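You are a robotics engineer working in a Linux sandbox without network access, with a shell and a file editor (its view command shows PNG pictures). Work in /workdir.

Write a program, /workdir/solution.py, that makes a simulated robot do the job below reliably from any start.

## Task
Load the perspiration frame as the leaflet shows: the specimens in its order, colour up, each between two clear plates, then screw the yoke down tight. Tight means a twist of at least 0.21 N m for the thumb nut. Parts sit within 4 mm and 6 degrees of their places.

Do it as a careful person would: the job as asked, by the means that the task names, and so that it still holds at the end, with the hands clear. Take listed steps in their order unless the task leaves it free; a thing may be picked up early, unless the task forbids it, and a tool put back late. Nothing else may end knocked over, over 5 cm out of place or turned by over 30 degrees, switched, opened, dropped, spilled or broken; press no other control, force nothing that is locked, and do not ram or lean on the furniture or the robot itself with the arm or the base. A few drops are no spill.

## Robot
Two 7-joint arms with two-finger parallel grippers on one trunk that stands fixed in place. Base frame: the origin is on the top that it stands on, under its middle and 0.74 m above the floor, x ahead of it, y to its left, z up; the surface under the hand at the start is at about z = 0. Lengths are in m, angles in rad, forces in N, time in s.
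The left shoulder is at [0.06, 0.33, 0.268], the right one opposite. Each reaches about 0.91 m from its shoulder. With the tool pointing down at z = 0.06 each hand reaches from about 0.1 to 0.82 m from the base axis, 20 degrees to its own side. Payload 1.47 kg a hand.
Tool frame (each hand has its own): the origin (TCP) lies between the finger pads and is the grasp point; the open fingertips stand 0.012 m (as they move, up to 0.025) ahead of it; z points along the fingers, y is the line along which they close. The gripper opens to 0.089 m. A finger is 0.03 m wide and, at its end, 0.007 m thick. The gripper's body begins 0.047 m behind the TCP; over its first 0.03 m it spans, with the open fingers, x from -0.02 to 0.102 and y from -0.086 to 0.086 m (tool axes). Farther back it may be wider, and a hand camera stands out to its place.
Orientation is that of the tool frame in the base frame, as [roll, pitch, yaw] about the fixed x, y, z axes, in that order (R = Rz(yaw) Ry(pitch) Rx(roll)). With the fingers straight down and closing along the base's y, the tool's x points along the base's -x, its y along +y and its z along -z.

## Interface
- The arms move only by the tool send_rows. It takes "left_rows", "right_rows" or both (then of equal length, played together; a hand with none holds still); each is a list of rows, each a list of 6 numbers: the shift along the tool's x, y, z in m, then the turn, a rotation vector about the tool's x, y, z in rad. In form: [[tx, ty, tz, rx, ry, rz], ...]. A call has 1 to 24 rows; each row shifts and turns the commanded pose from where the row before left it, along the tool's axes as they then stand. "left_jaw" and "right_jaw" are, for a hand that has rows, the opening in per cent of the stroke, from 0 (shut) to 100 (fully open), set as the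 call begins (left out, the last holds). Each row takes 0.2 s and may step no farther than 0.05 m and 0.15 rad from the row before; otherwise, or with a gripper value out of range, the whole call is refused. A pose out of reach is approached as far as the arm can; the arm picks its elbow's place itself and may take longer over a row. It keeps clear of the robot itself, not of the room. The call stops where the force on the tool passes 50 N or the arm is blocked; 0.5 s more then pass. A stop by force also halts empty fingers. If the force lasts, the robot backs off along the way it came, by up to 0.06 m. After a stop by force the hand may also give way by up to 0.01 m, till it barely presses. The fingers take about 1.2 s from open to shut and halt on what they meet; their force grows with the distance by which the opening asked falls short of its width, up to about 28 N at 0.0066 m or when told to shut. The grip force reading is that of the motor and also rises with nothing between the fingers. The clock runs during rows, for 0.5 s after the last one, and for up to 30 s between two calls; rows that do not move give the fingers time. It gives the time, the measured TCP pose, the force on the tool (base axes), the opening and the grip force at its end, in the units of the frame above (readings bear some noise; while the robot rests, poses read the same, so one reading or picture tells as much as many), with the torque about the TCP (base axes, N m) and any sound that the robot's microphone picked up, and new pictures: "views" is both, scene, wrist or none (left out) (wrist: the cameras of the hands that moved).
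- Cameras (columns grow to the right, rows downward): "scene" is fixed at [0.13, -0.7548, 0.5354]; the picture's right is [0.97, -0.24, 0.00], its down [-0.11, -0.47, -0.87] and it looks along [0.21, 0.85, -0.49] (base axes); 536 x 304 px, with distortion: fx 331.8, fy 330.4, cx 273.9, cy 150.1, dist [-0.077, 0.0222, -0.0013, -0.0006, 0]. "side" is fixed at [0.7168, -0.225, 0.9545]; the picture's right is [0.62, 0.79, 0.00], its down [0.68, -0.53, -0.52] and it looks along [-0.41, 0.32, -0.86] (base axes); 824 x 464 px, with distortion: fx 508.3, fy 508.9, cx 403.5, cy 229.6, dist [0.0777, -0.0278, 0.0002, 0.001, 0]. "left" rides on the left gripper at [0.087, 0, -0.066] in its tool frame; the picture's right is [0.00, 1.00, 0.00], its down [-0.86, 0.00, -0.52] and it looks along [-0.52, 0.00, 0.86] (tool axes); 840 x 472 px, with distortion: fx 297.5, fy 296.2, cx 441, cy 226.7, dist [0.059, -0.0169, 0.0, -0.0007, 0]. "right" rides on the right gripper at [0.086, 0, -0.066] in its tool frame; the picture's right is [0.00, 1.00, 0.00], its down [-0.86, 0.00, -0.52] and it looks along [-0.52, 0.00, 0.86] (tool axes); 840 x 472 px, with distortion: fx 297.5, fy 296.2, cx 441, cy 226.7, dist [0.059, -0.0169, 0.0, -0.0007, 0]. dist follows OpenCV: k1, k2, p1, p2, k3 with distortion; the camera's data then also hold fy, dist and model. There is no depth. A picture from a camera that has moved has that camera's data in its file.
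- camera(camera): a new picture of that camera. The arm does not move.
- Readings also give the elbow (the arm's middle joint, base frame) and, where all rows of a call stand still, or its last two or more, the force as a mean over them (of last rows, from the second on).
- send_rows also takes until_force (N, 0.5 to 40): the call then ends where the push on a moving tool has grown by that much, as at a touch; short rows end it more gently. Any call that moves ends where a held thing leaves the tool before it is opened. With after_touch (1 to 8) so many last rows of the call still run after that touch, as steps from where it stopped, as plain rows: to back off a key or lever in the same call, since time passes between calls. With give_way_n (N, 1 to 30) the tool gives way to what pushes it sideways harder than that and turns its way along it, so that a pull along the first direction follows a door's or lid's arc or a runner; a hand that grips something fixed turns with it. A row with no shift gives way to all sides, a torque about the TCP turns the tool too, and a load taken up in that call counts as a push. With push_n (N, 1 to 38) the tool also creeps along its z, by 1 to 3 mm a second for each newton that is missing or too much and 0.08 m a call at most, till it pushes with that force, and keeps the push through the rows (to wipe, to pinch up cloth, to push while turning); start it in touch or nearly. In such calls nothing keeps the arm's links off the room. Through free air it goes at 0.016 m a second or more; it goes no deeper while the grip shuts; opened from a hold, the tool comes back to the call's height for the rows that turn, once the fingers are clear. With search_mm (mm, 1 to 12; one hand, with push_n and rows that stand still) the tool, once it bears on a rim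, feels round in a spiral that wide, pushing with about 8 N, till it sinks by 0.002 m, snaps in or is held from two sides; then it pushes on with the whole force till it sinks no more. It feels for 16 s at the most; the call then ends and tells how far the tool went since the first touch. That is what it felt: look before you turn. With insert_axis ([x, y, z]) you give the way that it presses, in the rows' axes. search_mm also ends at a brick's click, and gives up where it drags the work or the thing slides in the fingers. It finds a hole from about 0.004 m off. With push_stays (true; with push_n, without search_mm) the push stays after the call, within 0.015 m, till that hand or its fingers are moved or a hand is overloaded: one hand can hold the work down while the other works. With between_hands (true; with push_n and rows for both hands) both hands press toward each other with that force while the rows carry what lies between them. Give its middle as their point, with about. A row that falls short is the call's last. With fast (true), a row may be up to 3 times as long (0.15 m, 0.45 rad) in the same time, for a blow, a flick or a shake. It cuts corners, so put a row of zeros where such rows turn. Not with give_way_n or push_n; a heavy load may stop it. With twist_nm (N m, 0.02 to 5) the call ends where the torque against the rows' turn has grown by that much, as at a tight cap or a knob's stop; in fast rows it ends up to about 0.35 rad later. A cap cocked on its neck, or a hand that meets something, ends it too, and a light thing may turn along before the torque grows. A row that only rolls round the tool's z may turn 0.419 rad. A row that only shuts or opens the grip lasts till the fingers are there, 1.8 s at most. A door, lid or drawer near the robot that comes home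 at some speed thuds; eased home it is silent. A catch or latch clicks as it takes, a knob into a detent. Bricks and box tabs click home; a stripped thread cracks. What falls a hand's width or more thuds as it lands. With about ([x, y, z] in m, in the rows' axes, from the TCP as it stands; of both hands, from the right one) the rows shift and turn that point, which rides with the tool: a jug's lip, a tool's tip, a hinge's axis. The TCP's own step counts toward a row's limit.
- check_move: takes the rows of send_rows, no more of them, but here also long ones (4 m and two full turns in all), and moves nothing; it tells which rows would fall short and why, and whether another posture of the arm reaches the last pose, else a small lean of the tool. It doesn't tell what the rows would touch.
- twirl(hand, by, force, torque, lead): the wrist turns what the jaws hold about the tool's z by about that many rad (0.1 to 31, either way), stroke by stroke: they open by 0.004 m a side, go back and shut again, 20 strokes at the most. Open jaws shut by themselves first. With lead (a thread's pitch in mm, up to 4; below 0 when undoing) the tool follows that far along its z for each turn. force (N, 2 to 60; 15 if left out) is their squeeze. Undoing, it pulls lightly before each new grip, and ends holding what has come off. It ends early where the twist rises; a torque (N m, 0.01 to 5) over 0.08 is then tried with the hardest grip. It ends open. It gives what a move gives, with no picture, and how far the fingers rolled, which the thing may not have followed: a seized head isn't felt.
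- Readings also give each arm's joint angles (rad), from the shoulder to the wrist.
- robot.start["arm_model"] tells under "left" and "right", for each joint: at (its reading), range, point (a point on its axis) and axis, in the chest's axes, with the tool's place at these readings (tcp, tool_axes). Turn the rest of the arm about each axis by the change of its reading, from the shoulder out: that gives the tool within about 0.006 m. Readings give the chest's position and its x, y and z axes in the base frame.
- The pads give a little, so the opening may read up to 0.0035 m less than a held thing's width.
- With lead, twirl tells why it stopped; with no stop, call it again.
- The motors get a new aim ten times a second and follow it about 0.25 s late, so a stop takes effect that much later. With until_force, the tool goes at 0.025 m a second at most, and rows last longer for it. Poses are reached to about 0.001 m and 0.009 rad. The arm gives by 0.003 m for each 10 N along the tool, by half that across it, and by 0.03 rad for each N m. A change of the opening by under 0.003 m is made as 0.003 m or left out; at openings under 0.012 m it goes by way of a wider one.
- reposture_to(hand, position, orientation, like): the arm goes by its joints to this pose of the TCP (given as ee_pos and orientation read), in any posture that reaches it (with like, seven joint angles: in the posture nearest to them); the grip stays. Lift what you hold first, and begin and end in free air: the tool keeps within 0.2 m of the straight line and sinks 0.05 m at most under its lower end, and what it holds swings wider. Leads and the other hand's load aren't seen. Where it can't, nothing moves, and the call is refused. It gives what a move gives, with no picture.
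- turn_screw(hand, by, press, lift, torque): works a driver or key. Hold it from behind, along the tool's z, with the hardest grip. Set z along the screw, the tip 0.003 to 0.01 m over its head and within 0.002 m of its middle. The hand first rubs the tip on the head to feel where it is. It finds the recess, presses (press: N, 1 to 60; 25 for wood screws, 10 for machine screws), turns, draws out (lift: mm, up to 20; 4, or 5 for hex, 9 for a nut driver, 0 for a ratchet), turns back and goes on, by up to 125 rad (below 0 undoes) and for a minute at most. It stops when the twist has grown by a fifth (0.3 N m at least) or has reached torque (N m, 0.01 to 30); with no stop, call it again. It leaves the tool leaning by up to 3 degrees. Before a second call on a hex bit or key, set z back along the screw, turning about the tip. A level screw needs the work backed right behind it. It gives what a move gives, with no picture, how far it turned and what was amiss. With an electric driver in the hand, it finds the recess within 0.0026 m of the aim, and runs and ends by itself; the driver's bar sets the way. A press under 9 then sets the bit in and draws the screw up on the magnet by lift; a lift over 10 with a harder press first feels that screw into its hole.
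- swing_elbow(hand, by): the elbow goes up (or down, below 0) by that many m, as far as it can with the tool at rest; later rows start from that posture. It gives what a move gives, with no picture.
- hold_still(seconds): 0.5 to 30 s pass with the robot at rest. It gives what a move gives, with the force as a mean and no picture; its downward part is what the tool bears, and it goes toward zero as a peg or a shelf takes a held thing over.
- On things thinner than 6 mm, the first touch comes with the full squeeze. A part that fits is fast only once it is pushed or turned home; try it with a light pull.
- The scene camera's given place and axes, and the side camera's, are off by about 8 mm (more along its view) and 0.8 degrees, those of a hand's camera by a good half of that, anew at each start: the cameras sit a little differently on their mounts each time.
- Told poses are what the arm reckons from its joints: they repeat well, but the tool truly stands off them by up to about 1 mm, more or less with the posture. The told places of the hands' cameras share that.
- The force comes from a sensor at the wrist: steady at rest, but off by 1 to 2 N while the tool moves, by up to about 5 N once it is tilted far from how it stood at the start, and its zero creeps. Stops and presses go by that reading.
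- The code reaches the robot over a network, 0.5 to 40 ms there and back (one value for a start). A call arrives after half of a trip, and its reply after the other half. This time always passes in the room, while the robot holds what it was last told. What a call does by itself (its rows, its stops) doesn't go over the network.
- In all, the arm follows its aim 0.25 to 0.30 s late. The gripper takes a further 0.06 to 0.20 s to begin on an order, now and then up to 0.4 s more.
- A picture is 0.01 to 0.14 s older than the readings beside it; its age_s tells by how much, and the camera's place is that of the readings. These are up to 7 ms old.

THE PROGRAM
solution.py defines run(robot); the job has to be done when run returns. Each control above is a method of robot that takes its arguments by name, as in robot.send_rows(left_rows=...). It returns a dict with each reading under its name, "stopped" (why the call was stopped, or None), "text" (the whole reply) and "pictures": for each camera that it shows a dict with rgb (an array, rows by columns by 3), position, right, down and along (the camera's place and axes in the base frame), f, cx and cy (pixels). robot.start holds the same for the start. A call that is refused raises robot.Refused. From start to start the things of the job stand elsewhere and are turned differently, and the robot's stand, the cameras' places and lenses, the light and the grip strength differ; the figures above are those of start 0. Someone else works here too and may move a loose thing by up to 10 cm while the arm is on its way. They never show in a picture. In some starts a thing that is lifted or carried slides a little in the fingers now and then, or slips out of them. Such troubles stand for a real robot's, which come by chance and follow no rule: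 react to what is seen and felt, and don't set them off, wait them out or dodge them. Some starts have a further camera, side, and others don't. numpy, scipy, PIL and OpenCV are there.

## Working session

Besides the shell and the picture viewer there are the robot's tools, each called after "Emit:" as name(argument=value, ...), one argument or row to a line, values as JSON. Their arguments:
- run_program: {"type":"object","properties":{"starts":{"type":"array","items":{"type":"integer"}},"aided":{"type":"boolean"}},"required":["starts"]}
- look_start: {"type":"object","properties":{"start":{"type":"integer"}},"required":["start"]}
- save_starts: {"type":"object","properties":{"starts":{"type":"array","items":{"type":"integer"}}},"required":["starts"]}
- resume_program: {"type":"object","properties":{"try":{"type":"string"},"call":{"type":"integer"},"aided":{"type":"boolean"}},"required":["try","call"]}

Start 0 reads:
t: 0.0
left_ee_pos: [0.4854, 0.4539, 0.2726]
left_orientation: [3.142, -0.002, -3.142]
left_ft_force: [0.0, 0.0, 0.0]
left_torque: [0.0, 0.0, 0.0]
left_finger_gap: 0.0888
left_finger_force: 0.1
left_joint angles: [-1.477, -0.267, 1.086, 2.032, 0.246, 1.248, 2.656]
left_elbow: [0.101, 0.2722, 0.5571]
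right_ee_pos: [0.3803, -0.0936, 0.3154]
right_orientation: [3.142, 0.0, 3.141]
right_ft_force: [0.0, 0.0, 0.0]
right_torque: [0.0, 0.0, 0.0]
right_finger_gap: 0.0888
right_finger_force: 0.0
right_joint angles: [0.845, -0.279, -0.182, 2.073, -0.051, 1.344, -2.459]
right_elbow: [0.046, -0.36, 0.5641]
chest position: [0.0001, 0.0001, 0.2681]
chest axes: [[1.0, -0.0004, 0.0], [0.0004, 1.0, 0.0], [0.0, 0.0, 1.0]]
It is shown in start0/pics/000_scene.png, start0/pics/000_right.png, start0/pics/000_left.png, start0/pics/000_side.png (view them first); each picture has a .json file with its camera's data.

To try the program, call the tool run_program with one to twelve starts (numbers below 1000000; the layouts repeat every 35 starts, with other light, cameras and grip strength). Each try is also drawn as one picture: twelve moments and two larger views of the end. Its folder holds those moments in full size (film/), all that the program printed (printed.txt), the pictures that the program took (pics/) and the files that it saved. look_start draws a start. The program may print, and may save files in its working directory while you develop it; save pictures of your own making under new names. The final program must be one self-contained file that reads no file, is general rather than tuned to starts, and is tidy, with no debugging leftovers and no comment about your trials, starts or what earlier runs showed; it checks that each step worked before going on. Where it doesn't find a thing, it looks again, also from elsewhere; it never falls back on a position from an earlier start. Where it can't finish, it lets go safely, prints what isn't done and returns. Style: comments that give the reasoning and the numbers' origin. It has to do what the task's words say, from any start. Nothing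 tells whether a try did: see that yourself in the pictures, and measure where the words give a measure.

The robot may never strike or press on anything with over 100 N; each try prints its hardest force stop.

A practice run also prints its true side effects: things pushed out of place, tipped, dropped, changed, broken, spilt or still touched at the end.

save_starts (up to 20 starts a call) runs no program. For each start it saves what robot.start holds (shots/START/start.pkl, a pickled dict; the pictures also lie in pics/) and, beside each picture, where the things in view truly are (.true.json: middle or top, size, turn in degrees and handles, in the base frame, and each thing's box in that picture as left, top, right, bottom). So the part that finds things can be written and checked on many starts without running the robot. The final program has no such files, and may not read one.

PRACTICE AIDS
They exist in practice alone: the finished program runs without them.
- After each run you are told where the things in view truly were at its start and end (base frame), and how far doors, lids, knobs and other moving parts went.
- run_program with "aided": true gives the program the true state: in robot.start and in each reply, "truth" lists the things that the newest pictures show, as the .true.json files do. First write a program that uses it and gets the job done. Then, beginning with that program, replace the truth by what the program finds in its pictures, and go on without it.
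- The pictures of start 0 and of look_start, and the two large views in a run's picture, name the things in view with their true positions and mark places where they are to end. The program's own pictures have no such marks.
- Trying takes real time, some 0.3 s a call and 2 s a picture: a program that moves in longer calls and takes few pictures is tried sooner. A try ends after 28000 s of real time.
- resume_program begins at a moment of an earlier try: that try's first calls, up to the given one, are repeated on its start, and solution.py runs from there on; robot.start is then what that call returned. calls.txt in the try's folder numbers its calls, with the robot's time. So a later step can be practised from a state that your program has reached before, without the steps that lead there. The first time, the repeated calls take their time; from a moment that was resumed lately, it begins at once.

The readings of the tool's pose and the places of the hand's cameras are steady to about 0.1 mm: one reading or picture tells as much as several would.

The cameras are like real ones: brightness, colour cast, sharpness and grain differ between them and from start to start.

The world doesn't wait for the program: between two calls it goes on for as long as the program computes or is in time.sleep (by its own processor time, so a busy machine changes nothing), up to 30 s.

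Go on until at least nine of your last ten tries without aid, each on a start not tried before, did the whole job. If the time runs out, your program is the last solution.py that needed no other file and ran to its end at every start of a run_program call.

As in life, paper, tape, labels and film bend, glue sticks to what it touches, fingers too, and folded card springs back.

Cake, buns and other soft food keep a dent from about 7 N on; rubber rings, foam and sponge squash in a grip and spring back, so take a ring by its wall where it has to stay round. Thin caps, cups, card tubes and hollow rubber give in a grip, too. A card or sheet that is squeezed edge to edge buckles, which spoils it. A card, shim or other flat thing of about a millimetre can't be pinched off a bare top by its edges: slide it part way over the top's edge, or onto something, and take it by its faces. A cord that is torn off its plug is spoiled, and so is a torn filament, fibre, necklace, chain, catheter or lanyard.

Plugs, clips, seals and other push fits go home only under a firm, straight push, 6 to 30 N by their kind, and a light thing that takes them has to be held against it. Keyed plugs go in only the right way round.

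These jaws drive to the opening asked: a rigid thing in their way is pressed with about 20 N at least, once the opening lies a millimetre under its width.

```bash
cd /workdir; ls -laR . | head -60; for f in start0/pics/*.json; do echo $f; cat $f; echo; done; nproc; free -g; python3 -c "import cv2, numpy, scipy; print(cv2.__version__, numpy.__version__, scipy.__version__)"
```

```text
.:
total 16
drwxr-xr-x  4 agent agent 4096 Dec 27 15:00 .
drwxr-xr-x 22 root  root  4096 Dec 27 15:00 ..
drwxr-xr-x  2 agent agent 4096 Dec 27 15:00 pics
drwxr-xr-x  3 agent agent 4096 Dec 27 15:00 start0

./pics:
total 8
drwxr-xr-x 2 agent agent 4096 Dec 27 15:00 .
drwxr-xr-x 4 agent agent 4096 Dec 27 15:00 ..

./start0:
total 12
drwxr-xr-x 3 agent agent 4096 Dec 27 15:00 .
drwxr-xr-x 4 agent agent 4096 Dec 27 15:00 ..
drwxr-xr-x 2 agent agent 4096 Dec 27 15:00 pics

./start0/pics:
total 1992
drwxr-xr-x 2 agent agent   4096 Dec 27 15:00 .
drwxr-xr-x 3 agent agent   4096 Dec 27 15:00 ..
-rw-r--r-- 1 agent agent    269 Jan  1  1970 000_left.json
-rw-r--r-- 1 agent agent 525148 Jan  1  1970 000_left.png
-rw-r--r-- 1 agent agent    271 Jan  1  1970 000_right.json
-rw-r--r-- 1 agent agent 626484 Jan  1  1970 000_right.png
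-rw-r--r-- 1 agent agent    276 Jan  1  1970 000_scene.json
-rw-r--r-- 1 agent agent 285365 Jan  1  1970 000_scene.png
-rw-r--r-- 1 agent agent    272 Jan  1  1970 000_side.json
-rw-r--r-- 1 agent agent 571211 Jan  1  1970 000_side.png
start0/pics/000_left.json
{"position": [0.3985, 0.4547, 0.3391], "right": [-0.0007, 1.0, 0.0002], "down": [0.8564, 0.0004, 0.5164], "along": [0.5164, 0.0005, -0.8564], "f": 297.5, "cx": 441.0, "cy": 226.7, "fy": 296.2, "dist": [0.059, -0.0169, 0.0, -0.0007, 0], "model": "radial", "age_s": 0.11}
start0/pics/000_right.json
{"position": [0.2932, -0.0934, 0.3811], "right": [-0.0003, 1.0, 0.0002], "down": [0.8557, 0.0002, 0.5174], "along": [0.5174, 0.0003, -0.8557], "f": 297.5, "cx": 441.0, "cy": 226.7, "fy": 296.2, "dist": [0.059, -0.0169, 0.0, -0.0007, 0], "model": "radial", "age_s": 0.106}
start0/pics/000_scene.json
{"position": [0.13, -0.7548, 0.5354], "right": [0.9718, -0.2358, 0.0], "down": [-0.1144, -0.4714, -0.8745], "along": [0.2062, 0.8498, -0.4851], "f": 331.8, "cx": 273.9, "cy": 150.1, "fy": 330.4, "dist": [-0.077, 0.0222, -0.0013, -0.0006, 0], "model": "radial", "age_s": 0.117}
start0/pics/000_side.json
{"position": [0.7168, -0.225, 0.9545], "right": [0.6152, 0.7884, 0.0], "down": [0.6756, -0.5272, -0.5154], "along": [-0.4063, 0.317, -0.857], "f": 508.3, "cx": 403.5, "cy": 229.6, "fy": 508.9, "dist": [0.0777, -0.0278, 0.0002, 0.001, 0], "model": "radial", "age_s": 0.109}
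2
               total        used        free      shared  buff/cache   available
Mem:               3           0           3           0           0           3
Swap:              0           0           0
4.12.0 2.3.5 1.16.1
```

View /workdir/start0/pics/000_scene.png

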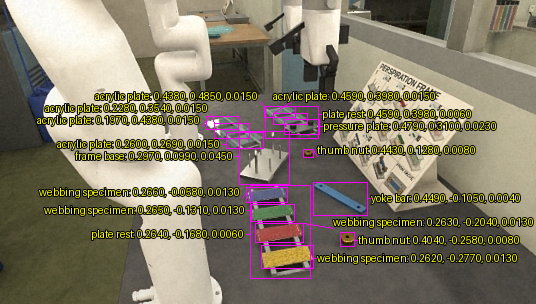

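View /workdir/start0/pics/000_right.png

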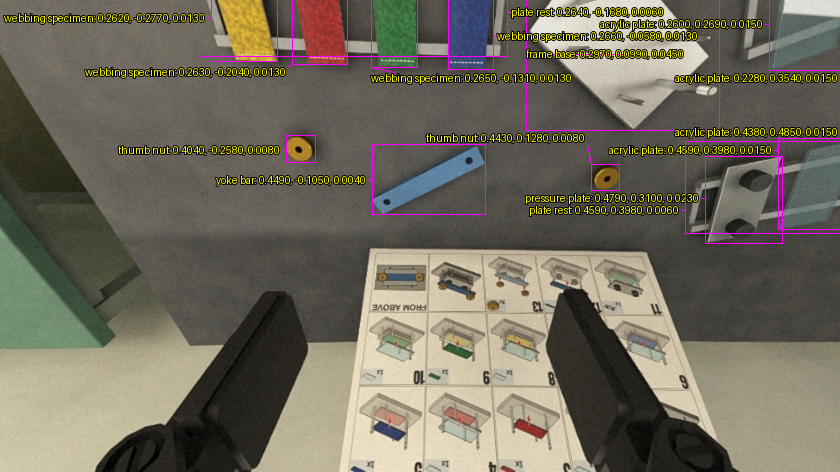

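View /workdir/start0/pics/000_left.png

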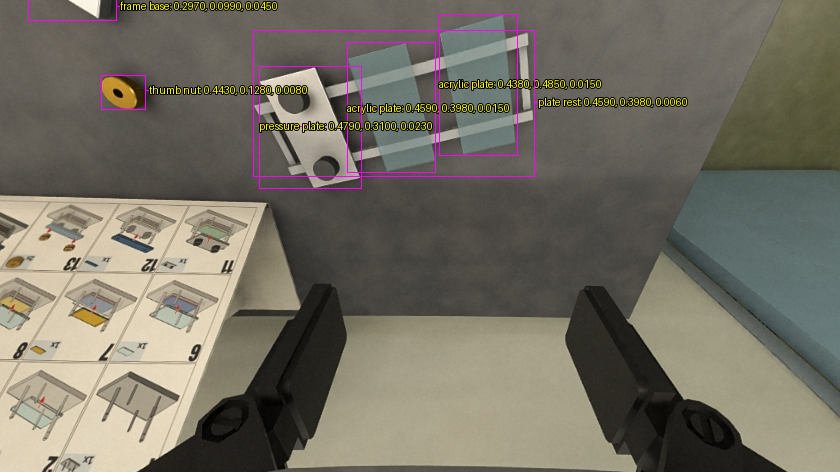

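View /workdir/start0/pics/000_side.png

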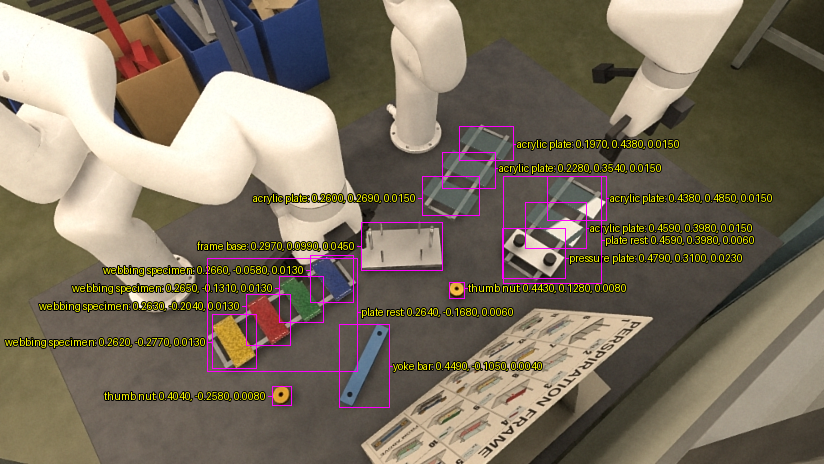

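Emit:
save_starts(
  starts=[0,1,2,3,4,5,6,7,8,9,10,11,12,13,14,15,16,17,18,19],
)

```text
shots/0: start.pkl, pics/000_scene.true.json, pics/000_right.true.json, pics/000_left.true.json, pics/000_side.true.json
shots/1: start.pkl, pics/000_scene.true.json, pics/000_right.true.json, pics/000_left.true.json, pics/000_side.true.json
shots/2: start.pkl, pics/000_scene.true.json, pics/000_right.true.json, pics/000_left.true.json, pics/000_side.true.json
shots/3: start.pkl, pics/000_scene.true.json, pics/000_right.true.json, pics/000_left.true.json, pics/000_side.true.json
shots/4: start.pkl, pics/000_scene.true.json, pics/000_right.true.json, pics/000_left.true.json, pics/000_side.true.json
shots/5: start.pkl, pics/000_scene.true.json, pics/000_right.true.json, pics/000_left.true.json, pics/000_side.true.json
shots/6: start.pkl, pics/000_scene.true.json, pics/000_right.true.json, pics/000_left.true.json, pics/000_side.true.json
shots/7: start.pkl, pics/000_scene.true.json, pics/000_right.true.json, pics/000_left.true.json, pics/000_side.true.json
shots/8: start.pkl, pics/000_scene.true.json, pics/000_right.true.json, pics/000_left.true.json, pics/000_side.true.json
shots/9: start.pkl, pics/000_scene.true.json, pics/000_right.true.json, pics/000_left.true.json, pics/000_side.true.json
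shots/10: start.pkl, pics/000_scene.true.json, pics/000_right.true.json, pics/000_left.true.json, pics/000_side.true.json
shots/11: start.pkl, pics/000_scene.true.json, pics/000_right.true.json, pics/000_left.true.json, pics/000_side.true.json
shots/12: start.pkl, pics/000_scene.true.json, pics/000_right.true.json, pics/000_left.true.json, pics/000_side.true.json
shots/13: start.pkl, pics/000_scene.true.json, pics/000_right.true.json, pics/000_left.true.json, pics/000_side.true.json
shots/14: start.pkl, pics/000_scene.true.json, pics/000_right.true.json, pics/000_left.true.json, pics/000_side.true.json
shots/15: start.pkl, pics/000_scene.true.json, pics/000_right.true.json, pics/000_left.true.json, pics/000_side.true.json
shots/16: start.pkl, pics/000_scene.true.json, pics/000_right.true.json, pics/000_left.true.json, pics/000_side.true.json
shots/17: start.pkl, pics/000_scene.true.json, pics/000_right.true.json, pics/000_left.true.json, pics/000_side.true.json
shots/18: start.pkl, pics/000_scene.true.json, pics/000_right.true.json, pics/000_left.true.json, pics/000_side.true.json
shots/19: start.pkl, pics/000_scene.true.json, pics/000_right.true.json, pics/000_left.true.json, pics/000_side.true.json
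```

```bash
cd /workdir; ls -R shots | head -40; ls pics | head
```

```text
shots:
0
1
10
11
12
13
14
15
16
17
18
19
2
3
4
5
6
7
8
9

shots/0:
pics
start.pkl

shots/0/pics:
000_left.json
000_left.png
000_left.true.json
000_right.json
000_right.png
000_right.true.json
000_scene.json
000_scene.png
000_scene.true.json
000_side.json
000_side.png
000_side.true.json
```

Emit:
save_starts(
  starts=[20,21,22,23,24,25,26,27,28,29,30,31,32,33,34],
)

```text
shots/20: start.pkl, pics/000_scene.true.json, pics/000_right.true.json, pics/000_left.true.json, pics/000_side.true.json
shots/21: start.pkl, pics/000_scene.true.json, pics/000_right.true.json, pics/000_left.true.json, pics/000_side.true.json
shots/22: start.pkl, pics/000_scene.true.json, pics/000_right.true.json, pics/000_left.true.json, pics/000_side.true.json
shots/23: start.pkl, pics/000_scene.true.json, pics/000_right.true.json, pics/000_left.true.json, pics/000_side.true.json
shots/24: start.pkl, pics/000_scene.true.json, pics/000_right.true.json, pics/000_left.true.json, pics/000_side.true.json
shots/25: start.pkl, pics/000_scene.true.json, pics/000_right.true.json, pics/000_left.true.json, pics/000_side.true.json
shots/26: start.pkl, pics/000_scene.true.json, pics/000_right.true.json, pics/000_left.true.json, pics/000_side.true.json
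shots/27: start.pkl, pics/000_scene.true.json, pics/000_right.true.json, pics/000_left.true.json, pics/000_side.true.json
shots/28: start.pkl, pics/000_scene.true.json, pics/000_right.true.json, pics/000_left.true.json, pics/000_side.true.json
shots/29: start.pkl, pics/000_scene.true.json, pics/000_right.true.json, pics/000_left.true.json, pics/000_side.true.json
shots/30: start.pkl, pics/000_scene.true.json, pics/000_right.true.json, pics/000_left.true.json, pics/000_side.true.json
shots/31: start.pkl, pics/000_scene.true.json, pics/000_right.true.json, pics/000_left.true.json, pics/000_side.true.json
shots/32: start.pkl, pics/000_scene.true.json, pics/000_right.true.json, pics/000_left.true.json, pics/000_side.true.json
shots/33: start.pkl, pics/000_scene.true.json, pics/000_right.true.json, pics/000_left.true.json, pics/000_side.true.json
shots/34: start.pkl, pics/000_scene.true.json, pics/000_right.true.json, pics/000_left.true.json, pics/000_side.true.json
```

```bash
cd /workdir; cat shots/0/pics/000_side.true.json; echo; python3 -c "
import pickle
s=pickle.load(open('shots/0/start.pkl','rb'))
for k,v in s.items():
    if k=='pictures':
        for c,p in v.items(): print(c,{a:(b.shape if a=='rgb' else b) for a,b in p.items()})
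    else: print(k, repr(v))
"
```

```text
{"time_s": 0.0, "things": [{"name": "frame base", "centre": [0.297, 0.099, 0.045], "size": [0.17, 0.09, 0.09], "yaw": -125.0, "tilt": 0, "foot_top_z": [0.0, 0.09], "box": [361, 222, 442, 270]}, {"name": "acrylic plate", "centre": [0.26, 0.269, 0.015], "size": [0.115, 0.058, 0.005], "yaw": 20.0, "tilt": 0, "foot_top_z": [0.012, 0.017], "box": [422, 176, 479, 215]}, {"name": "webbing specimen", "centre": [0.263, -0.204, 0.013], "size": [0.1, 0.04, 0.002], "yaw": -1.0, "tilt": 0, "foot_top_z": [0.012, 0.015], "box": [246, 294, 290, 345]}, {"name": "acrylic plate", "centre": [0.228, 0.354, 0.015], "size": [0.115, 0.058, 0.005], "yaw": 20.0, "tilt": 0, "foot_top_z": [0.012, 0.017], "box": [442, 152, 495, 188]}, {"name": "webbing specimen", "centre": [0.266, -0.058, 0.013], "size": [0.1, 0.04, 0.002], "yaw": -1.0, "tilt": 0, "foot_top_z": [0.012, 0.015], "box": [310, 255, 353, 302]}, {"name": "acrylic plate", "centre": [0.197, 0.438, 0.015], "size": [0.115, 0.058, 0.005], "yaw": 20.0, "tilt": 0, "foot_top_z": [0.012, 0.017], "box": [459, 126, 513, 160]}, {"name": "webbing specimen", "centre": [0.262, -0.277, 0.013], "size": [0.1, 0.04, 0.002], "yaw": -1.0, "tilt": 0, "foot_top_z": [0.012, 0.015], "box": [212, 314, 256, 368]}, {"name": "acrylic plate", "centre": [0.459, 0.398, 0.015], "size": [0.115, 0.058, 0.005], "yaw": 13.0, "tilt": 0, "foot_top_z": [0.012, 0.017], "box": [525, 202, 586, 248]}, {"name": "webbing specimen", "centre": [0.265, -0.131, 0.013], "size": [0.1, 0.04, 0.002], "yaw": -1.0, "tilt": 0, "foot_top_z": [0.012, 0.015], "box": [279, 276, 323, 322]}, {"name": "acrylic plate", "centre": [0.438, 0.485, 0.015], "size": [0.115, 0.058, 0.005], "yaw": 13.0, "tilt": 0, "foot_top_z": [0.012, 0.017], "box": [547, 176, 606, 220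]}, {"name": "pressure plate", "centre": [0.479, 0.31, 0.023], "size": [0.115, 0.058, 0.022], "yaw": 13.0, "tilt": 0, "foot_top_z": [0.012, 0.034], "box": [502, 228, 565, 278]}, {"name": "yoke bar", "centre": [0.449, -0.105, 0.004], "size": [0.158, 0.026, 0.008], "yaw": -62.0, "tilt": 0, "foot_top_z": [0.0, 0.008], "box": [339, 324, 389, 407]}, {"name": "thumb nut", "centre": [0.404, -0.258, 0.008], "size": [0.03, 0.03, 0.016], "yaw": 9.0, "tilt": 0, "foot_top_z": [0.0, 0.016], "box": [272, 386, 291, 405]}, {"name": "thumb nut", "centre": [0.443, 0.128, 0.008], "size": [0.03, 0.03, 0.016], "yaw": -60.0, "tilt": 0, "foot_top_z": [0.0, 0.016], "box": [449, 282, 464, 298]}, {"name": "plate rest", "centre": [0.459, 0.398, 0.006], "size": [0.28, 0.078, 0.012], "yaw": -77.0, "tilt": 0, "foot_top_z": [0.0, 0.012], "box": [503, 176, 601, 283]}, {"name": "plate rest", "centre": [0.264, -0.168, 0.006], "size": [0.29, 0.078, 0.012], "yaw": -91.0, "tilt": 0, "foot_top_z": [0.0, 0.012], "box": [207, 258, 357, 371]}]}
stopped None
text 't: 0.0\nleft_ee_pos: [0.4854, 0.4539, 0.2726]\nleft_orientation: [3.142, -0.002, -3.142]\nleft_ft_force: [0.0, 0.0, 0.0]\nleft_torque: [0.0, 0.0, 0.0]\nleft_finger_gap: 0.0888\nleft_finger_force: 0.1\nleft_joint angles: [-1.477, -0.267, 1.086, 2.032, 0.246, 1.248, 2.656]\nleft_elbow: [0.101, 0.2722, 0.5571]\nright_ee_pos: [0.3803, -0.0936, 0.3154]\nright_orientation: [3.142, 0.0, 3.141]\nright_ft_force: [0.0, 0.0, 0.0]\nright_torque: [0.0, 0.0, 0.0]\nright_finger_gap: 0.0888\nright_finger_force: 0.0\nright_joint angles: [0.845, -0.279, -0.182, 2.073, -0.051, 1.344, -2.459]\nright_elbow: [0.046, -0.36, 0.5641]\nchest position: [0.0001, 0.0001, 0.2681]\nchest axes: [[1.0, -0.0004, 0.0], [0.0004, 1.0, 0.0], [0.0, 0.0, 1.0]]'
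t 0.0
left_ee_pos [0.4854, 0.4539, 0.2726]
left_orientation [3.142, -0.002, -3.142]
left_ft_force [0.0, 0.0, 0.0]
left_torque [0.0, 0.0, 0.0]
left_finger_gap 0.0888
left_finger_force 0.1
left_joint angles [-1.477, -0.267, 1.086, 2.032, 0.246, 1.248, 2.656]
left_elbow [0.101, 0.2722, 0.5571]
right_ee_pos [0.3803, -0.0936, 0.3154]
right_orientation [3.142, 0.0, 3.141]
right_ft_force [0.0, 0.0, 0.0]
right_torque [0.0, 0.0, 0.0]
right_finger_gap 0.0888
right_finger_force 0.0
right_joint angles [0.845, -0.279, -0.182, 2.073, -0.051, 1.344, -2.459]
right_elbow [0.046, -0.36, 0.5641]
chest position [0.0001, 0.0001, 0.2681]
chest axes [[1.0, -0.0004, 0.0], [0.0004, 1.0, 0.0], [0.0, 0.0, 1.0]]
scene {'position': array([ 0.13  , -0.7548,  0.5354]), 'right': array([ 0.9718, -0.2358,  0.    ]), 'down': array([-0.1144, -0.4714, -0.8745]), 'along': array([ 0.2062,  0.8498, -0.4851]), 'f': 331.8, 'cx': 273.9, 'cy': 150.1, 'fy': 330.4, 'dist': array([-0.077 ,  0.0222, -0.0013, -0.0006,  0.    ]), 'model': 'radial', 'age_s': 0.117, 'rgb': (304, 536, 3)}
right {'position': array([ 0.2932, -0.0934,  0.3811]), 'right': array([-3.e-04,  1.e+00,  2.e-04]), 'down': array([8.557e-01, 2.000e-04, 5.174e-01]), 'along': array([ 5.174e-01,  3.000e-04, -8.557e-01]), 'f': 297.5, 'cx': 441.0, 'cy': 226.7, 'fy': 296.2, 'dist': array([ 0.059 , -0.0169,  0.    , -0.0007,  0.    ]), 'model': 'radial', 'age_s': 0.106, 'rgb': (472, 840, 3)}
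left {'position': array([0.3985, 0.4547, 0.3391]), 'right': array([-7.e-04,  1.e+00,  2.e-04]), 'down': array([8.564e-01, 4.000e-04, 5.164e-01]), 'along': array([ 5.164e-01,  5.000e-04, -8.564e-01]), 'f': 297.5, 'cx': 441.0, 'cy': 226.7, 'fy': 296.2, 'dist': array([ 0.059 , -0.0169,  0.    , -0.0007,  0.    ]), 'model': 'radial', 'age_s': 0.11, 'rgb': (472, 840, 3)}
side {'position': array([ 0.7168, -0.225 ,  0.9545]), 'right': array([0.6152, 0.7884, 0.    ]), 'down': array([ 0.6756, -0.5272, -0.5154]), 'along': array([-0.4063,  0.317 , -0.857 ]), 'f': 508.3, 'cx': 403.5, 'cy': 229.6, 'fy': 508.9, 'dist': array([ 0.0777, -0.0278,  0.0002,  0.001 ,  0.    ]), 'model': 'radial', 'age_s': 0.109, 'rgb': (464, 824, 3)}
arm_model {'left': {'at': [-1.47585, -0.26634, 1.08507, 2.03087, 0.24696, 1.24756, 2.65587], 'range': [[-3.05433, 3.05433], [-2.02458, 2.05949], [-3.05433, 3.05433], [-0.05236, 3.15905], [-3.05433, 3.05433], [-1.65806, 3.10669], [-3.05433, 3.05433]], 'point': [[0.06, 0.33, 0.0], [0.06, 0.33, 0.0], [0.0527, 0.2532, 0.2827], [0.1012, 0.2724, 0.2892], [0.4183, 0.4185, 0.2514], [0.4183, 0.4185, 0.2514], [0.4854, 0.454, 0.1543]], 'axis': [[0.0, 0.0, -1.0], [-0.9955, 0.0947, 0.0], [0.0249, 0.262, -0.9648], [-0.3839, 0.8936, 0.2327], [-0.8382, -0.443, 0.3182], [-0.4669, 0.8843, 0.001], [0.0011, -0.0006, 1.0]], 'slides': [False, False, False, False, False, False, False], 'tcp': [0.4852, 0.4541, 0.0045], 'tool_axes': [[-1.0, -0.0002, 0.0011], [-0.0002, 1.0, 0.0006], [-0.0011, 0.0006, -1.0]]}, 'right': {'at': [0.84526, -0.27995, -0.18134, 2.07345, -0.05079, 1.3439, -2.45899], 'range': [[-3.05433, 3.05433], [-2.02458, 2.05949], [-3.05433, 3.05433], [-0.05236, 3.15905], [-3.05433, 3.05433], [-1.65806, 3.10669], [-3.05433, 3.05433]], 'point': [[0.06, -0.33, 0.0], [0.06, -0.33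, 0.0], [0.0063, -0.3906, 0.2816], [0.0463, -0.3597, 0.2959], [0.3213, -0.1414, 0.2943], [0.3213, -0.1414, 0.2943], [0.3803, -0.0935, 0.1974]], 'axis': [[0.0, 0.0, 1.0], [-0.7481, 0.6636, 0.0], [-0.1834, -0.2067, 0.9611], [-0.6208, 0.7824, 0.0499], [0.7563, 0.6144, -0.2247], [-0.6305, 0.7762, 0.0003], [0.0, 0.0004, -1.0]], 'slides': [False, False, False, False, False, False, False], 'tcp': [0.3803, -0.0934, 0.0476], 'tool_axes': [[-1.0, 0.0004, 0.0], [0.0004, 1.0, 0.0004], [0.0, 0.0004, -1.0]]}}
```

```bash
cd /workdir; mkdir -p tools view; cat > tools/overview.py <<'E'
import json,glob,pickle,numpy as np,cv2
allt={}
for s in range(35):
    th={}
    for f in glob.glob(f'shots/{s}/pics/*.true.json'):
        for t in json.load(open(f))['things']:
            th[(t['name'],tuple(t['centre']))]=t
    allt[s]=list(th.values())
    st=pickle.load(open(f'shots/{s}/start.pkl','rb'))
    names={}
    for t in th.values(): names.setdefault(t['name'],[]).append(t)
    print(s,list(st['pictures']),st['left_ee_pos'],st['right_ee_pos'],st['chest position'],{k:len(v) for k,v in names.items()})
    print('    ',{k:set(tuple(t['size']) for t in v) for k,v in names.items()})
pickle.dump(allt,open('tools/allt.pkl','wb'))
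tiles=[]
for s in range(35):
    im=np.full((300,500,3),255,np.uint8)
    def P(x,y): return (int(250-y*380),int(290-x*380))
    cv2.circle(im,P(0.06,0.33),20,(0,0,0));cv2.circle(im,P(0.06,-0.33),20,(0,0,0))
    col={'frame base':(0,0,0),'acrylic plate':(200,200,0),'webbing specimen':(0,0,255),'pressure plate':(100,100,100),'yoke bar':(255,0,0),'thumb nut':(0,160,255),'plate rest':(200,200,200)}
    for t in allt[s]:
        a=np.radians(t['yaw']);c=np.array(t['centre'][:2]);u=np.array([np.cos(a),np.sin(a)]);v=np.array([-u[1],u[0]])
        pts=[P(*(c+i*u*t['size'][0]/2+j*v*t['size'][1]/2)) for i,j in[(1,1),(1,-1),(-1,-1),(-1,1)]]
        cv2.polylines(im,[np.array(pts)],True,col.get(t['name'],(0,255,0)),1)
    cv2.putText(im,str(s),(5,20),0,0.7,(0,0,0),2)
    cv2.rectangle(im,(0,0),(499,299),(0,0,0))
    tiles.append(im)
tiles.append(np.zeros_like(im))
cv2.imwrite('view/lay1.png',np.vstack([np.hstack(tiles[i*4:i*4+4]) for i in range(5)]))
cv2.imwrite('view/lay2.png',np.vstack([np.hstack(tiles[i*4:i*4+4]) for i in range(5,9)]))
E
python3 tools/overview.py | awk 'NR<=8 || NR%2==1' | cut -c1-330; python3 tools/overview.py | awk 'NR%2==0' | python3 -c "
import sys
S={}
for l in sys.stdin:
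    for k,v in eval(l).items(): S.setdefault(k,set()).update(v)
print(S)"
```

```text
0 ['scene', 'right', 'left', 'side'] [0.4854, 0.4539, 0.2726] [0.3803, -0.0936, 0.3154] [0.0001, 0.0001, 0.2681] {'frame base': 1, 'acrylic plate': 5, 'webbing specimen': 4, 'pressure plate': 1, 'yoke bar': 1, 'thumb nut': 2, 'plate rest': 2}
     {'frame base': {(0.17, 0.09, 0.09)}, 'acrylic plate': {(0.115, 0.058, 0.005)}, 'webbing specimen': {(0.1, 0.04, 0.002)}, 'pressure plate': {(0.115, 0.058, 0.022)}, 'yoke bar': {(0.158, 0.026, 0.008)}, 'thumb nut': {(0.03, 0.03, 0.016)}, 'plate rest': {(0.29, 0.078, 0.012), (0.28, 0.078, 0.012)}}
1 ['scene', 'right', 'left', 'side'] [0.4215, 0.1904, 0.3094] [0.3796, -0.0972, 0.2989] [-0.0001, 0.0, 0.268] {'frame base': 1, 'acrylic plate': 5, 'webbing specimen': 4, 'pressure plate': 1, 'yoke bar': 1, 'thumb nut': 2, 'plate rest': 1, 'leaflet': 1}
     {'frame base': {(0.17, 0.09, 0.09)}, 'acrylic plate': {(0.115, 0.058, 0.005)}, 'webbing specimen': {(0.1, 0.04, 0.002)}, 'pressure plate': {(0.115, 0.058, 0.022)}, 'yoke bar': {(0.158, 0.026, 0.008)}, 'thumb nut': {(0.03, 0.03, 0.016)}, 'plate rest': {(0.28, 0.078, 0.012)}, 'leaflet': {(0.42, 0.193, 0.265)}}
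2 ['scene', 'right', 'left', 'side'] [0.4225, 0.4646, 0.288] [0.4931, 0.0159, 0.3137] [-0.0002, -0.0001, 0.268] {'frame base': 1, 'acrylic plate': 5, 'webbing specimen': 4, 'pressure plate': 1, 'yoke bar': 1, 'thumb nut': 2, 'leaflet': 1, 'plate rest': 1}
     {'frame base': {(0.17, 0.09, 0.09)}, 'acrylic plate': {(0.115, 0.058, 0.005)}, 'webbing specimen': {(0.1, 0.04, 0.002)}, 'pressure plate': {(0.115, 0.058, 0.022)}, 'yoke bar': {(0.158, 0.026, 0.008)}, 'thumb nut': {(0.03, 0.03, 0.016)}, 'leaflet': {(0.42, 0.193, 0.265)}, 'plate rest': {(0.28, 0.078, 0.012)}}
3 ['scene', 'right', 'left', 'side'] [0.4625, -0.0132, 0.3336] [0.0688, -0.7305, 0.326] [0.0, -0.0001, 0.2678] {'frame base': 1, 'acrylic plate': 5, 'webbing specimen': 4, 'pressure plate': 1, 'yoke bar': 1, 'thumb nut': 2, 'plate rest': 1, 'leaflet': 1}
     {'frame base': {(0.17, 0.09, 0.09)}, 'acrylic plate': {(0.115, 0.058, 0.005)}, 'webbing specimen': {(0.1, 0.04, 0.002)}, 'pressure plate': {(0.115, 0.058, 0.022)}, 'yoke bar': {(0.158, 0.026, 0.008)}, 'thumb nut': {(0.03, 0.03, 0.016)}, 'plate rest': {(0.28, 0.078, 0.012)}, 'leaflet': {(0.42, 0.193, 0.265)}}
4 ['scene', 'right', 'left', 'side'] [0.3616, 0.1497, 0.3226] [0.4067, -0.2211, 0.3021] [-0.0001, -0.0001, 0.2681] {'frame base': 1, 'acrylic plate': 5, 'webbing specimen': 4, 'pressure plate': 1, 'yoke bar': 1, 'thumb nut': 2, 'plate rest': 2}
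5 ['scene', 'right', 'left', 'side'] [0.3905, 0.4948, 0.3133] [0.4616, -0.0338, 0.3044] [0.0, 0.0, 0.268] {'frame base': 1, 'acrylic plate': 5, 'webbing specimen': 4, 'pressure plate': 1, 'yoke bar': 1, 'thumb nut': 2, 'leaflet': 1, 'plate rest': 1}
6 ['scene', 'right', 'left', 'side'] [0.3972, 0.5326, 0.2792] [0.387, 0.0596, 0.3453] [-0.0003, 0.0001, 0.2679] {'frame base': 1, 'acrylic plate': 5, 'webbing specimen': 4, 'pressure plate': 1, 'yoke bar': 1, 'thumb nut': 2, 'plate rest': 1, 'leaflet': 1}
7 ['scene', 'right', 'left', 'side'] [0.3897, 0.3805, 0.2927] [0.3886, -0.0465, 0.3219] [0.0001, 0.0001, 0.268] {'frame base': 1, 'acrylic plate': 5, 'webbing specimen': 4, 'pressure plate': 1, 'yoke bar': 1, 'thumb nut': 2, 'plate rest': 2}
8 ['scene', 'right', 'left', 'side'] [0.3837, 0.5132, 0.327] [0.3192, 0.0266, 0.3726] [-0.0002, 0.0001, 0.2681] {'frame base': 1, 'acrylic plate': 5, 'webbing specimen': 4, 'pressure plate': 1, 'yoke bar': 1, 'thumb nut': 2, 'plate rest': 2}
9 ['scene', 'right', 'left', 'side'] [0.3517, 0.4559, 0.3598] [0.3885, 0.0483, 0.3292] [0.0, -0.0, 0.2681] {'frame base': 1, 'acrylic plate': 5, 'webbing specimen': 4, 'pressure plate': 1, 'yoke bar': 1, 'thumb nut': 2, 'leaflet': 1, 'plate rest': 1}
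10 ['scene', 'right', 'left', 'side'] [0.4305, 0.1696, 0.2763] [0.3561, -0.1627, 0.3621] [-0.0001, 0.0002, 0.268] {'frame base': 1, 'acrylic plate': 5, 'webbing specimen': 4, 'pressure plate': 1, 'yoke bar': 1, 'thumb nut': 2, 'leaflet': 1, 'plate rest': 1}
11 ['scene', 'right', 'left', 'side'] [0.4085, 0.3498, 0.3037] [0.4628, 0.0099, 0.2802] [-0.0001, 0.0, 0.268] {'frame base': 1, 'acrylic plate': 5, 'webbing specimen': 4, 'pressure plate': 1, 'yoke bar': 1, 'thumb nut': 2, 'leaflet': 1, 'plate rest': 1}
12 ['scene', 'right', 'left', 'side'] [0.4213, 0.4354, 0.2796] [0.3894, 0.0408, 0.3228] [0.0, 0.0, 0.2681] {'frame base': 1, 'acrylic plate': 5, 'webbing specimen': 4, 'pressure plate': 1, 'yoke bar': 1, 'thumb nut': 2, 'plate rest': 1, 'leaflet': 1}
13 ['scene', 'right', 'left', 'side'] [0.4198, 0.369, 0.3114] [0.3838, -0.079, 0.3461] [0.0001, -0.0, 0.2679] {'frame base': 1, 'acrylic plate': 5, 'webbing specimen': 4, 'pressure plate': 1, 'yoke bar': 1, 'thumb nut': 2, 'plate rest': 2}
14 ['scene', 'right', 'left', 'side'] [0.4055, 0.4955, 0.3144] [0.4625, 0.0051, 0.3661] [0.0, 0.0, 0.2681] {'frame base': 1, 'acrylic plate': 5, 'webbing specimen': 4, 'pressure plate': 1, 'yoke bar': 1, 'thumb nut': 2, 'leaflet': 1, 'plate rest': 1}
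15 ['scene', 'right', 'left', 'side'] [0.3796, 0.488, 0.3493] [0.4622, 0.0206, 0.3055] [0.0, -0.0, 0.268] {'frame base': 1, 'acrylic plate': 5, 'webbing specimen': 4, 'pressure plate': 1, 'yoke bar': 1, 'thumb nut': 2, 'leaflet': 1, 'plate rest': 1}
16 ['scene', 'right', 'left', 'side'] [0.3127, 0.4632, 0.376] [0.3894, 0.0423, 0.2803] [-0.0, 0.0, 0.268] {'frame base': 1, 'acrylic plate': 5, 'webbing specimen': 4, 'pressure plate': 1, 'yoke bar': 1, 'thumb nut': 2, 'leaflet': 1, 'plate rest': 1}
17 ['scene', 'right', 'left', 'side'] [0.3398, 0.4394, 0.3459] [0.389, 0.0438, 0.2781] [0.0001, -0.0, 0.268] {'frame base': 1, 'acrylic plate': 5, 'webbing specimen': 4, 'pressure plate': 1, 'yoke bar': 1, 'thumb nut': 2, 'plate rest': 1, 'leaflet': 1}
18 ['scene', 'right', 'left', 'side'] [0.3793, 0.5163, 0.377] [0.3904, 0.0347, 0.3356] [0.0001, -0.0001, 0.268] {'frame base': 1, 'acrylic plate': 5, 'webbing specimen': 4, 'pressure plate': 1, 'yoke bar': 1, 'thumb nut': 2, 'leaflet': 1, 'plate rest': 1}
19 ['scene', 'right', 'left', 'side'] [0.4111, 0.4917, 0.303] [0.4629, 0.0056, 0.3643] [-0.0001, 0.0, 0.268] {'frame base': 1, 'acrylic plate': 5, 'webbing specimen': 4, 'pressure plate': 1, 'yoke bar': 1, 'thumb nut': 2, 'plate rest': 2}
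20 ['scene', 'right', 'left', 'side'] [0.3164, -0.0472, 0.3744] [0.0776, -0.7302, 0.3058] [-0.0, -0.0002, 0.2679] {'frame base': 1, 'acrylic plate': 5, 'webbing specimen': 4, 'pressure plate': 1, 'yoke bar': 1, 'thumb nut': 2, 'plate rest': 2}
21 ['scene', 'right', 'left', 'side'] [0.3393, 0.4695, 0.3486] [0.391, 0.0339, 0.3292] [0.0001, -0.0001, 0.2681] {'frame base': 1, 'acrylic plate': 5, 'webbing specimen': 4, 'pressure plate': 1, 'yoke bar': 1, 'thumb nut': 2, 'plate rest': 2}
22 ['scene', 'right', 'left', 'side'] [0.4072, 0.2197, 0.3116] [0.5424, -0.1765, 0.322] [-0.0, -0.0001, 0.2679] {'frame base': 1, 'acrylic plate': 5, 'webbing specimen': 4, 'pressure plate': 1, 'yoke bar': 1, 'thumb nut': 2, 'leaflet': 1, 'plate rest': 1}
23 ['scene', 'right', 'left', 'side'] [0.3926, 0.2461, 0.2787] [0.3752, -0.1121, 0.3408] [-0.0, 0.0001, 0.268] {'frame base': 1, 'acrylic plate': 5, 'webbing specimen': 4, 'pressure plate': 1, 'yoke bar': 1, 'thumb nut': 2, 'plate rest': 2}
24 ['scene', 'right', 'left', 'side'] [0.3166, -0.0486, 0.3759] [0.1863, -0.7099, 0.3689] [-0.0, -0.0, 0.2679] {'frame base': 1, 'acrylic plate': 5, 'webbing specimen': 4, 'pressure plate': 1, 'yoke bar': 1, 'thumb nut': 2, 'plate rest': 2}
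25 ['scene', 'right', 'left', 'side'] [0.4183, 0.4844, 0.31] [0.3848, 0.0728, 0.3481] [0.0001, 0.0001, 0.2678] {'frame base': 1, 'acrylic plate': 5, 'webbing specimen': 4, 'pressure plate': 1, 'yoke bar': 1, 'thumb nut': 2, 'plate rest': 1, 'leaflet': 1}
26 ['scene', 'right', 'left', 'side'] [0.3537, 0.4199, 0.3394] [0.4624, 0.0131, 0.3405] [-0.0, -0.0001, 0.2679] {'frame base': 1, 'acrylic plate': 5, 'webbing specimen': 4, 'pressure plate': 1, 'yoke bar': 1, 'thumb nut': 2, 'leaflet': 1, 'plate rest': 1}
27 ['scene', 'right', 'left', 'side'] [0.3435, 0.5283, 0.3753] [0.4625, 0.0086, 0.3046] [-0.0001, -0.0001, 0.2682] {'frame base': 1, 'acrylic plate': 5, 'webbing specimen': 4, 'pressure plate': 1, 'yoke bar': 1, 'thumb nut': 2, 'leaflet': 1, 'plate rest': 1}
28 ['scene', 'right', 'left', 'side'] [0.3416, 0.4948, 0.3452] [0.3864, 0.0623, 0.3409] [0.0, -0.0, 0.2679] {'frame base': 1, 'acrylic plate': 5, 'webbing specimen': 4, 'pressure plate': 1, 'yoke bar': 1, 'thumb nut': 2, 'plate rest': 2}
29 ['scene', 'right', 'left', 'side'] [0.4021, 0.4838, 0.2816] [0.385, 0.0705, 0.3694] [-0.0, -0.0002, 0.268] {'frame base': 1, 'acrylic plate': 5, 'webbing specimen': 4, 'pressure plate': 1, 'yoke bar': 1, 'thumb nut': 2, 'plate rest': 2}
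30 ['scene', 'right', 'left', 'side'] [0.3736, 0.3336, 0.3333] [0.4906, -0.0878, 0.3699] [0.0001, 0.0001, 0.2679] {'frame base': 1, 'acrylic plate': 5, 'webbing specimen': 4, 'pressure plate': 1, 'yoke bar': 1, 'thumb nut': 2, 'plate rest': 2}
31 ['scene', 'right', 'left', 'side'] [0.4429, 0.4159, 0.2941] [0.4623, 0.0003, 0.2743] [-0.0001, -0.0002, 0.2681] {'frame base': 1, 'acrylic plate': 5, 'webbing specimen': 4, 'pressure plate': 1, 'yoke bar': 1, 'thumb nut': 2, 'leaflet': 1, 'plate rest': 1}
32 ['scene', 'right', 'left', 'side'] [0.3194, -0.0253, 0.3684] [0.0677, -0.7305, 0.2966] [0.0001, -0.0001, 0.268] {'frame base': 1, 'acrylic plate': 5, 'webbing specimen': 4, 'pressure plate': 1, 'yoke bar': 1, 'thumb nut': 2, 'plate rest': 2}
33 ['scene', 'right', 'left', 'side'] [0.4345, 0.4131, 0.2823] [0.461, 0.0382, 0.272] [0.0004, -0.0, 0.2679] {'frame base': 1, 'acrylic plate': 5, 'webbing specimen': 4, 'pressure plate': 1, 'yoke bar': 1, 'thumb nut': 2, 'leaflet': 1, 'plate rest': 1}
34 ['scene', 'right', 'left', 'side'] [0.4622, -0.0081, 0.2851] [0.0682, -0.7309, 0.3342] [0.0001, -0.0001, 0.2681] {'frame base': 1, 'acrylic plate': 5, 'webbing specimen': 4, 'pressure plate': 1, 'yoke bar': 1, 'thumb nut': 2, 'plate rest': 1, 'leaflet': 1}
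{'frame base': {(0.17, 0.09, 0.09)}, 'acrylic plate': {(0.115, 0.058, 0.005)}, 'webbing specimen': {(0.1, 0.04, 0.002)}, 'pressure plate': {(0.115, 0.058, 0.022)}, 'yoke bar': {(0.158, 0.026, 0.008)}, 'thumb nut': {(0.03, 0.03, 0.016)}, 'plate rest': {(0.29, 0.078, 0.012), (0.28, 0.078, 0.012)}, 'leaflet': {(0.42, 0.193, 0.265)}}
```

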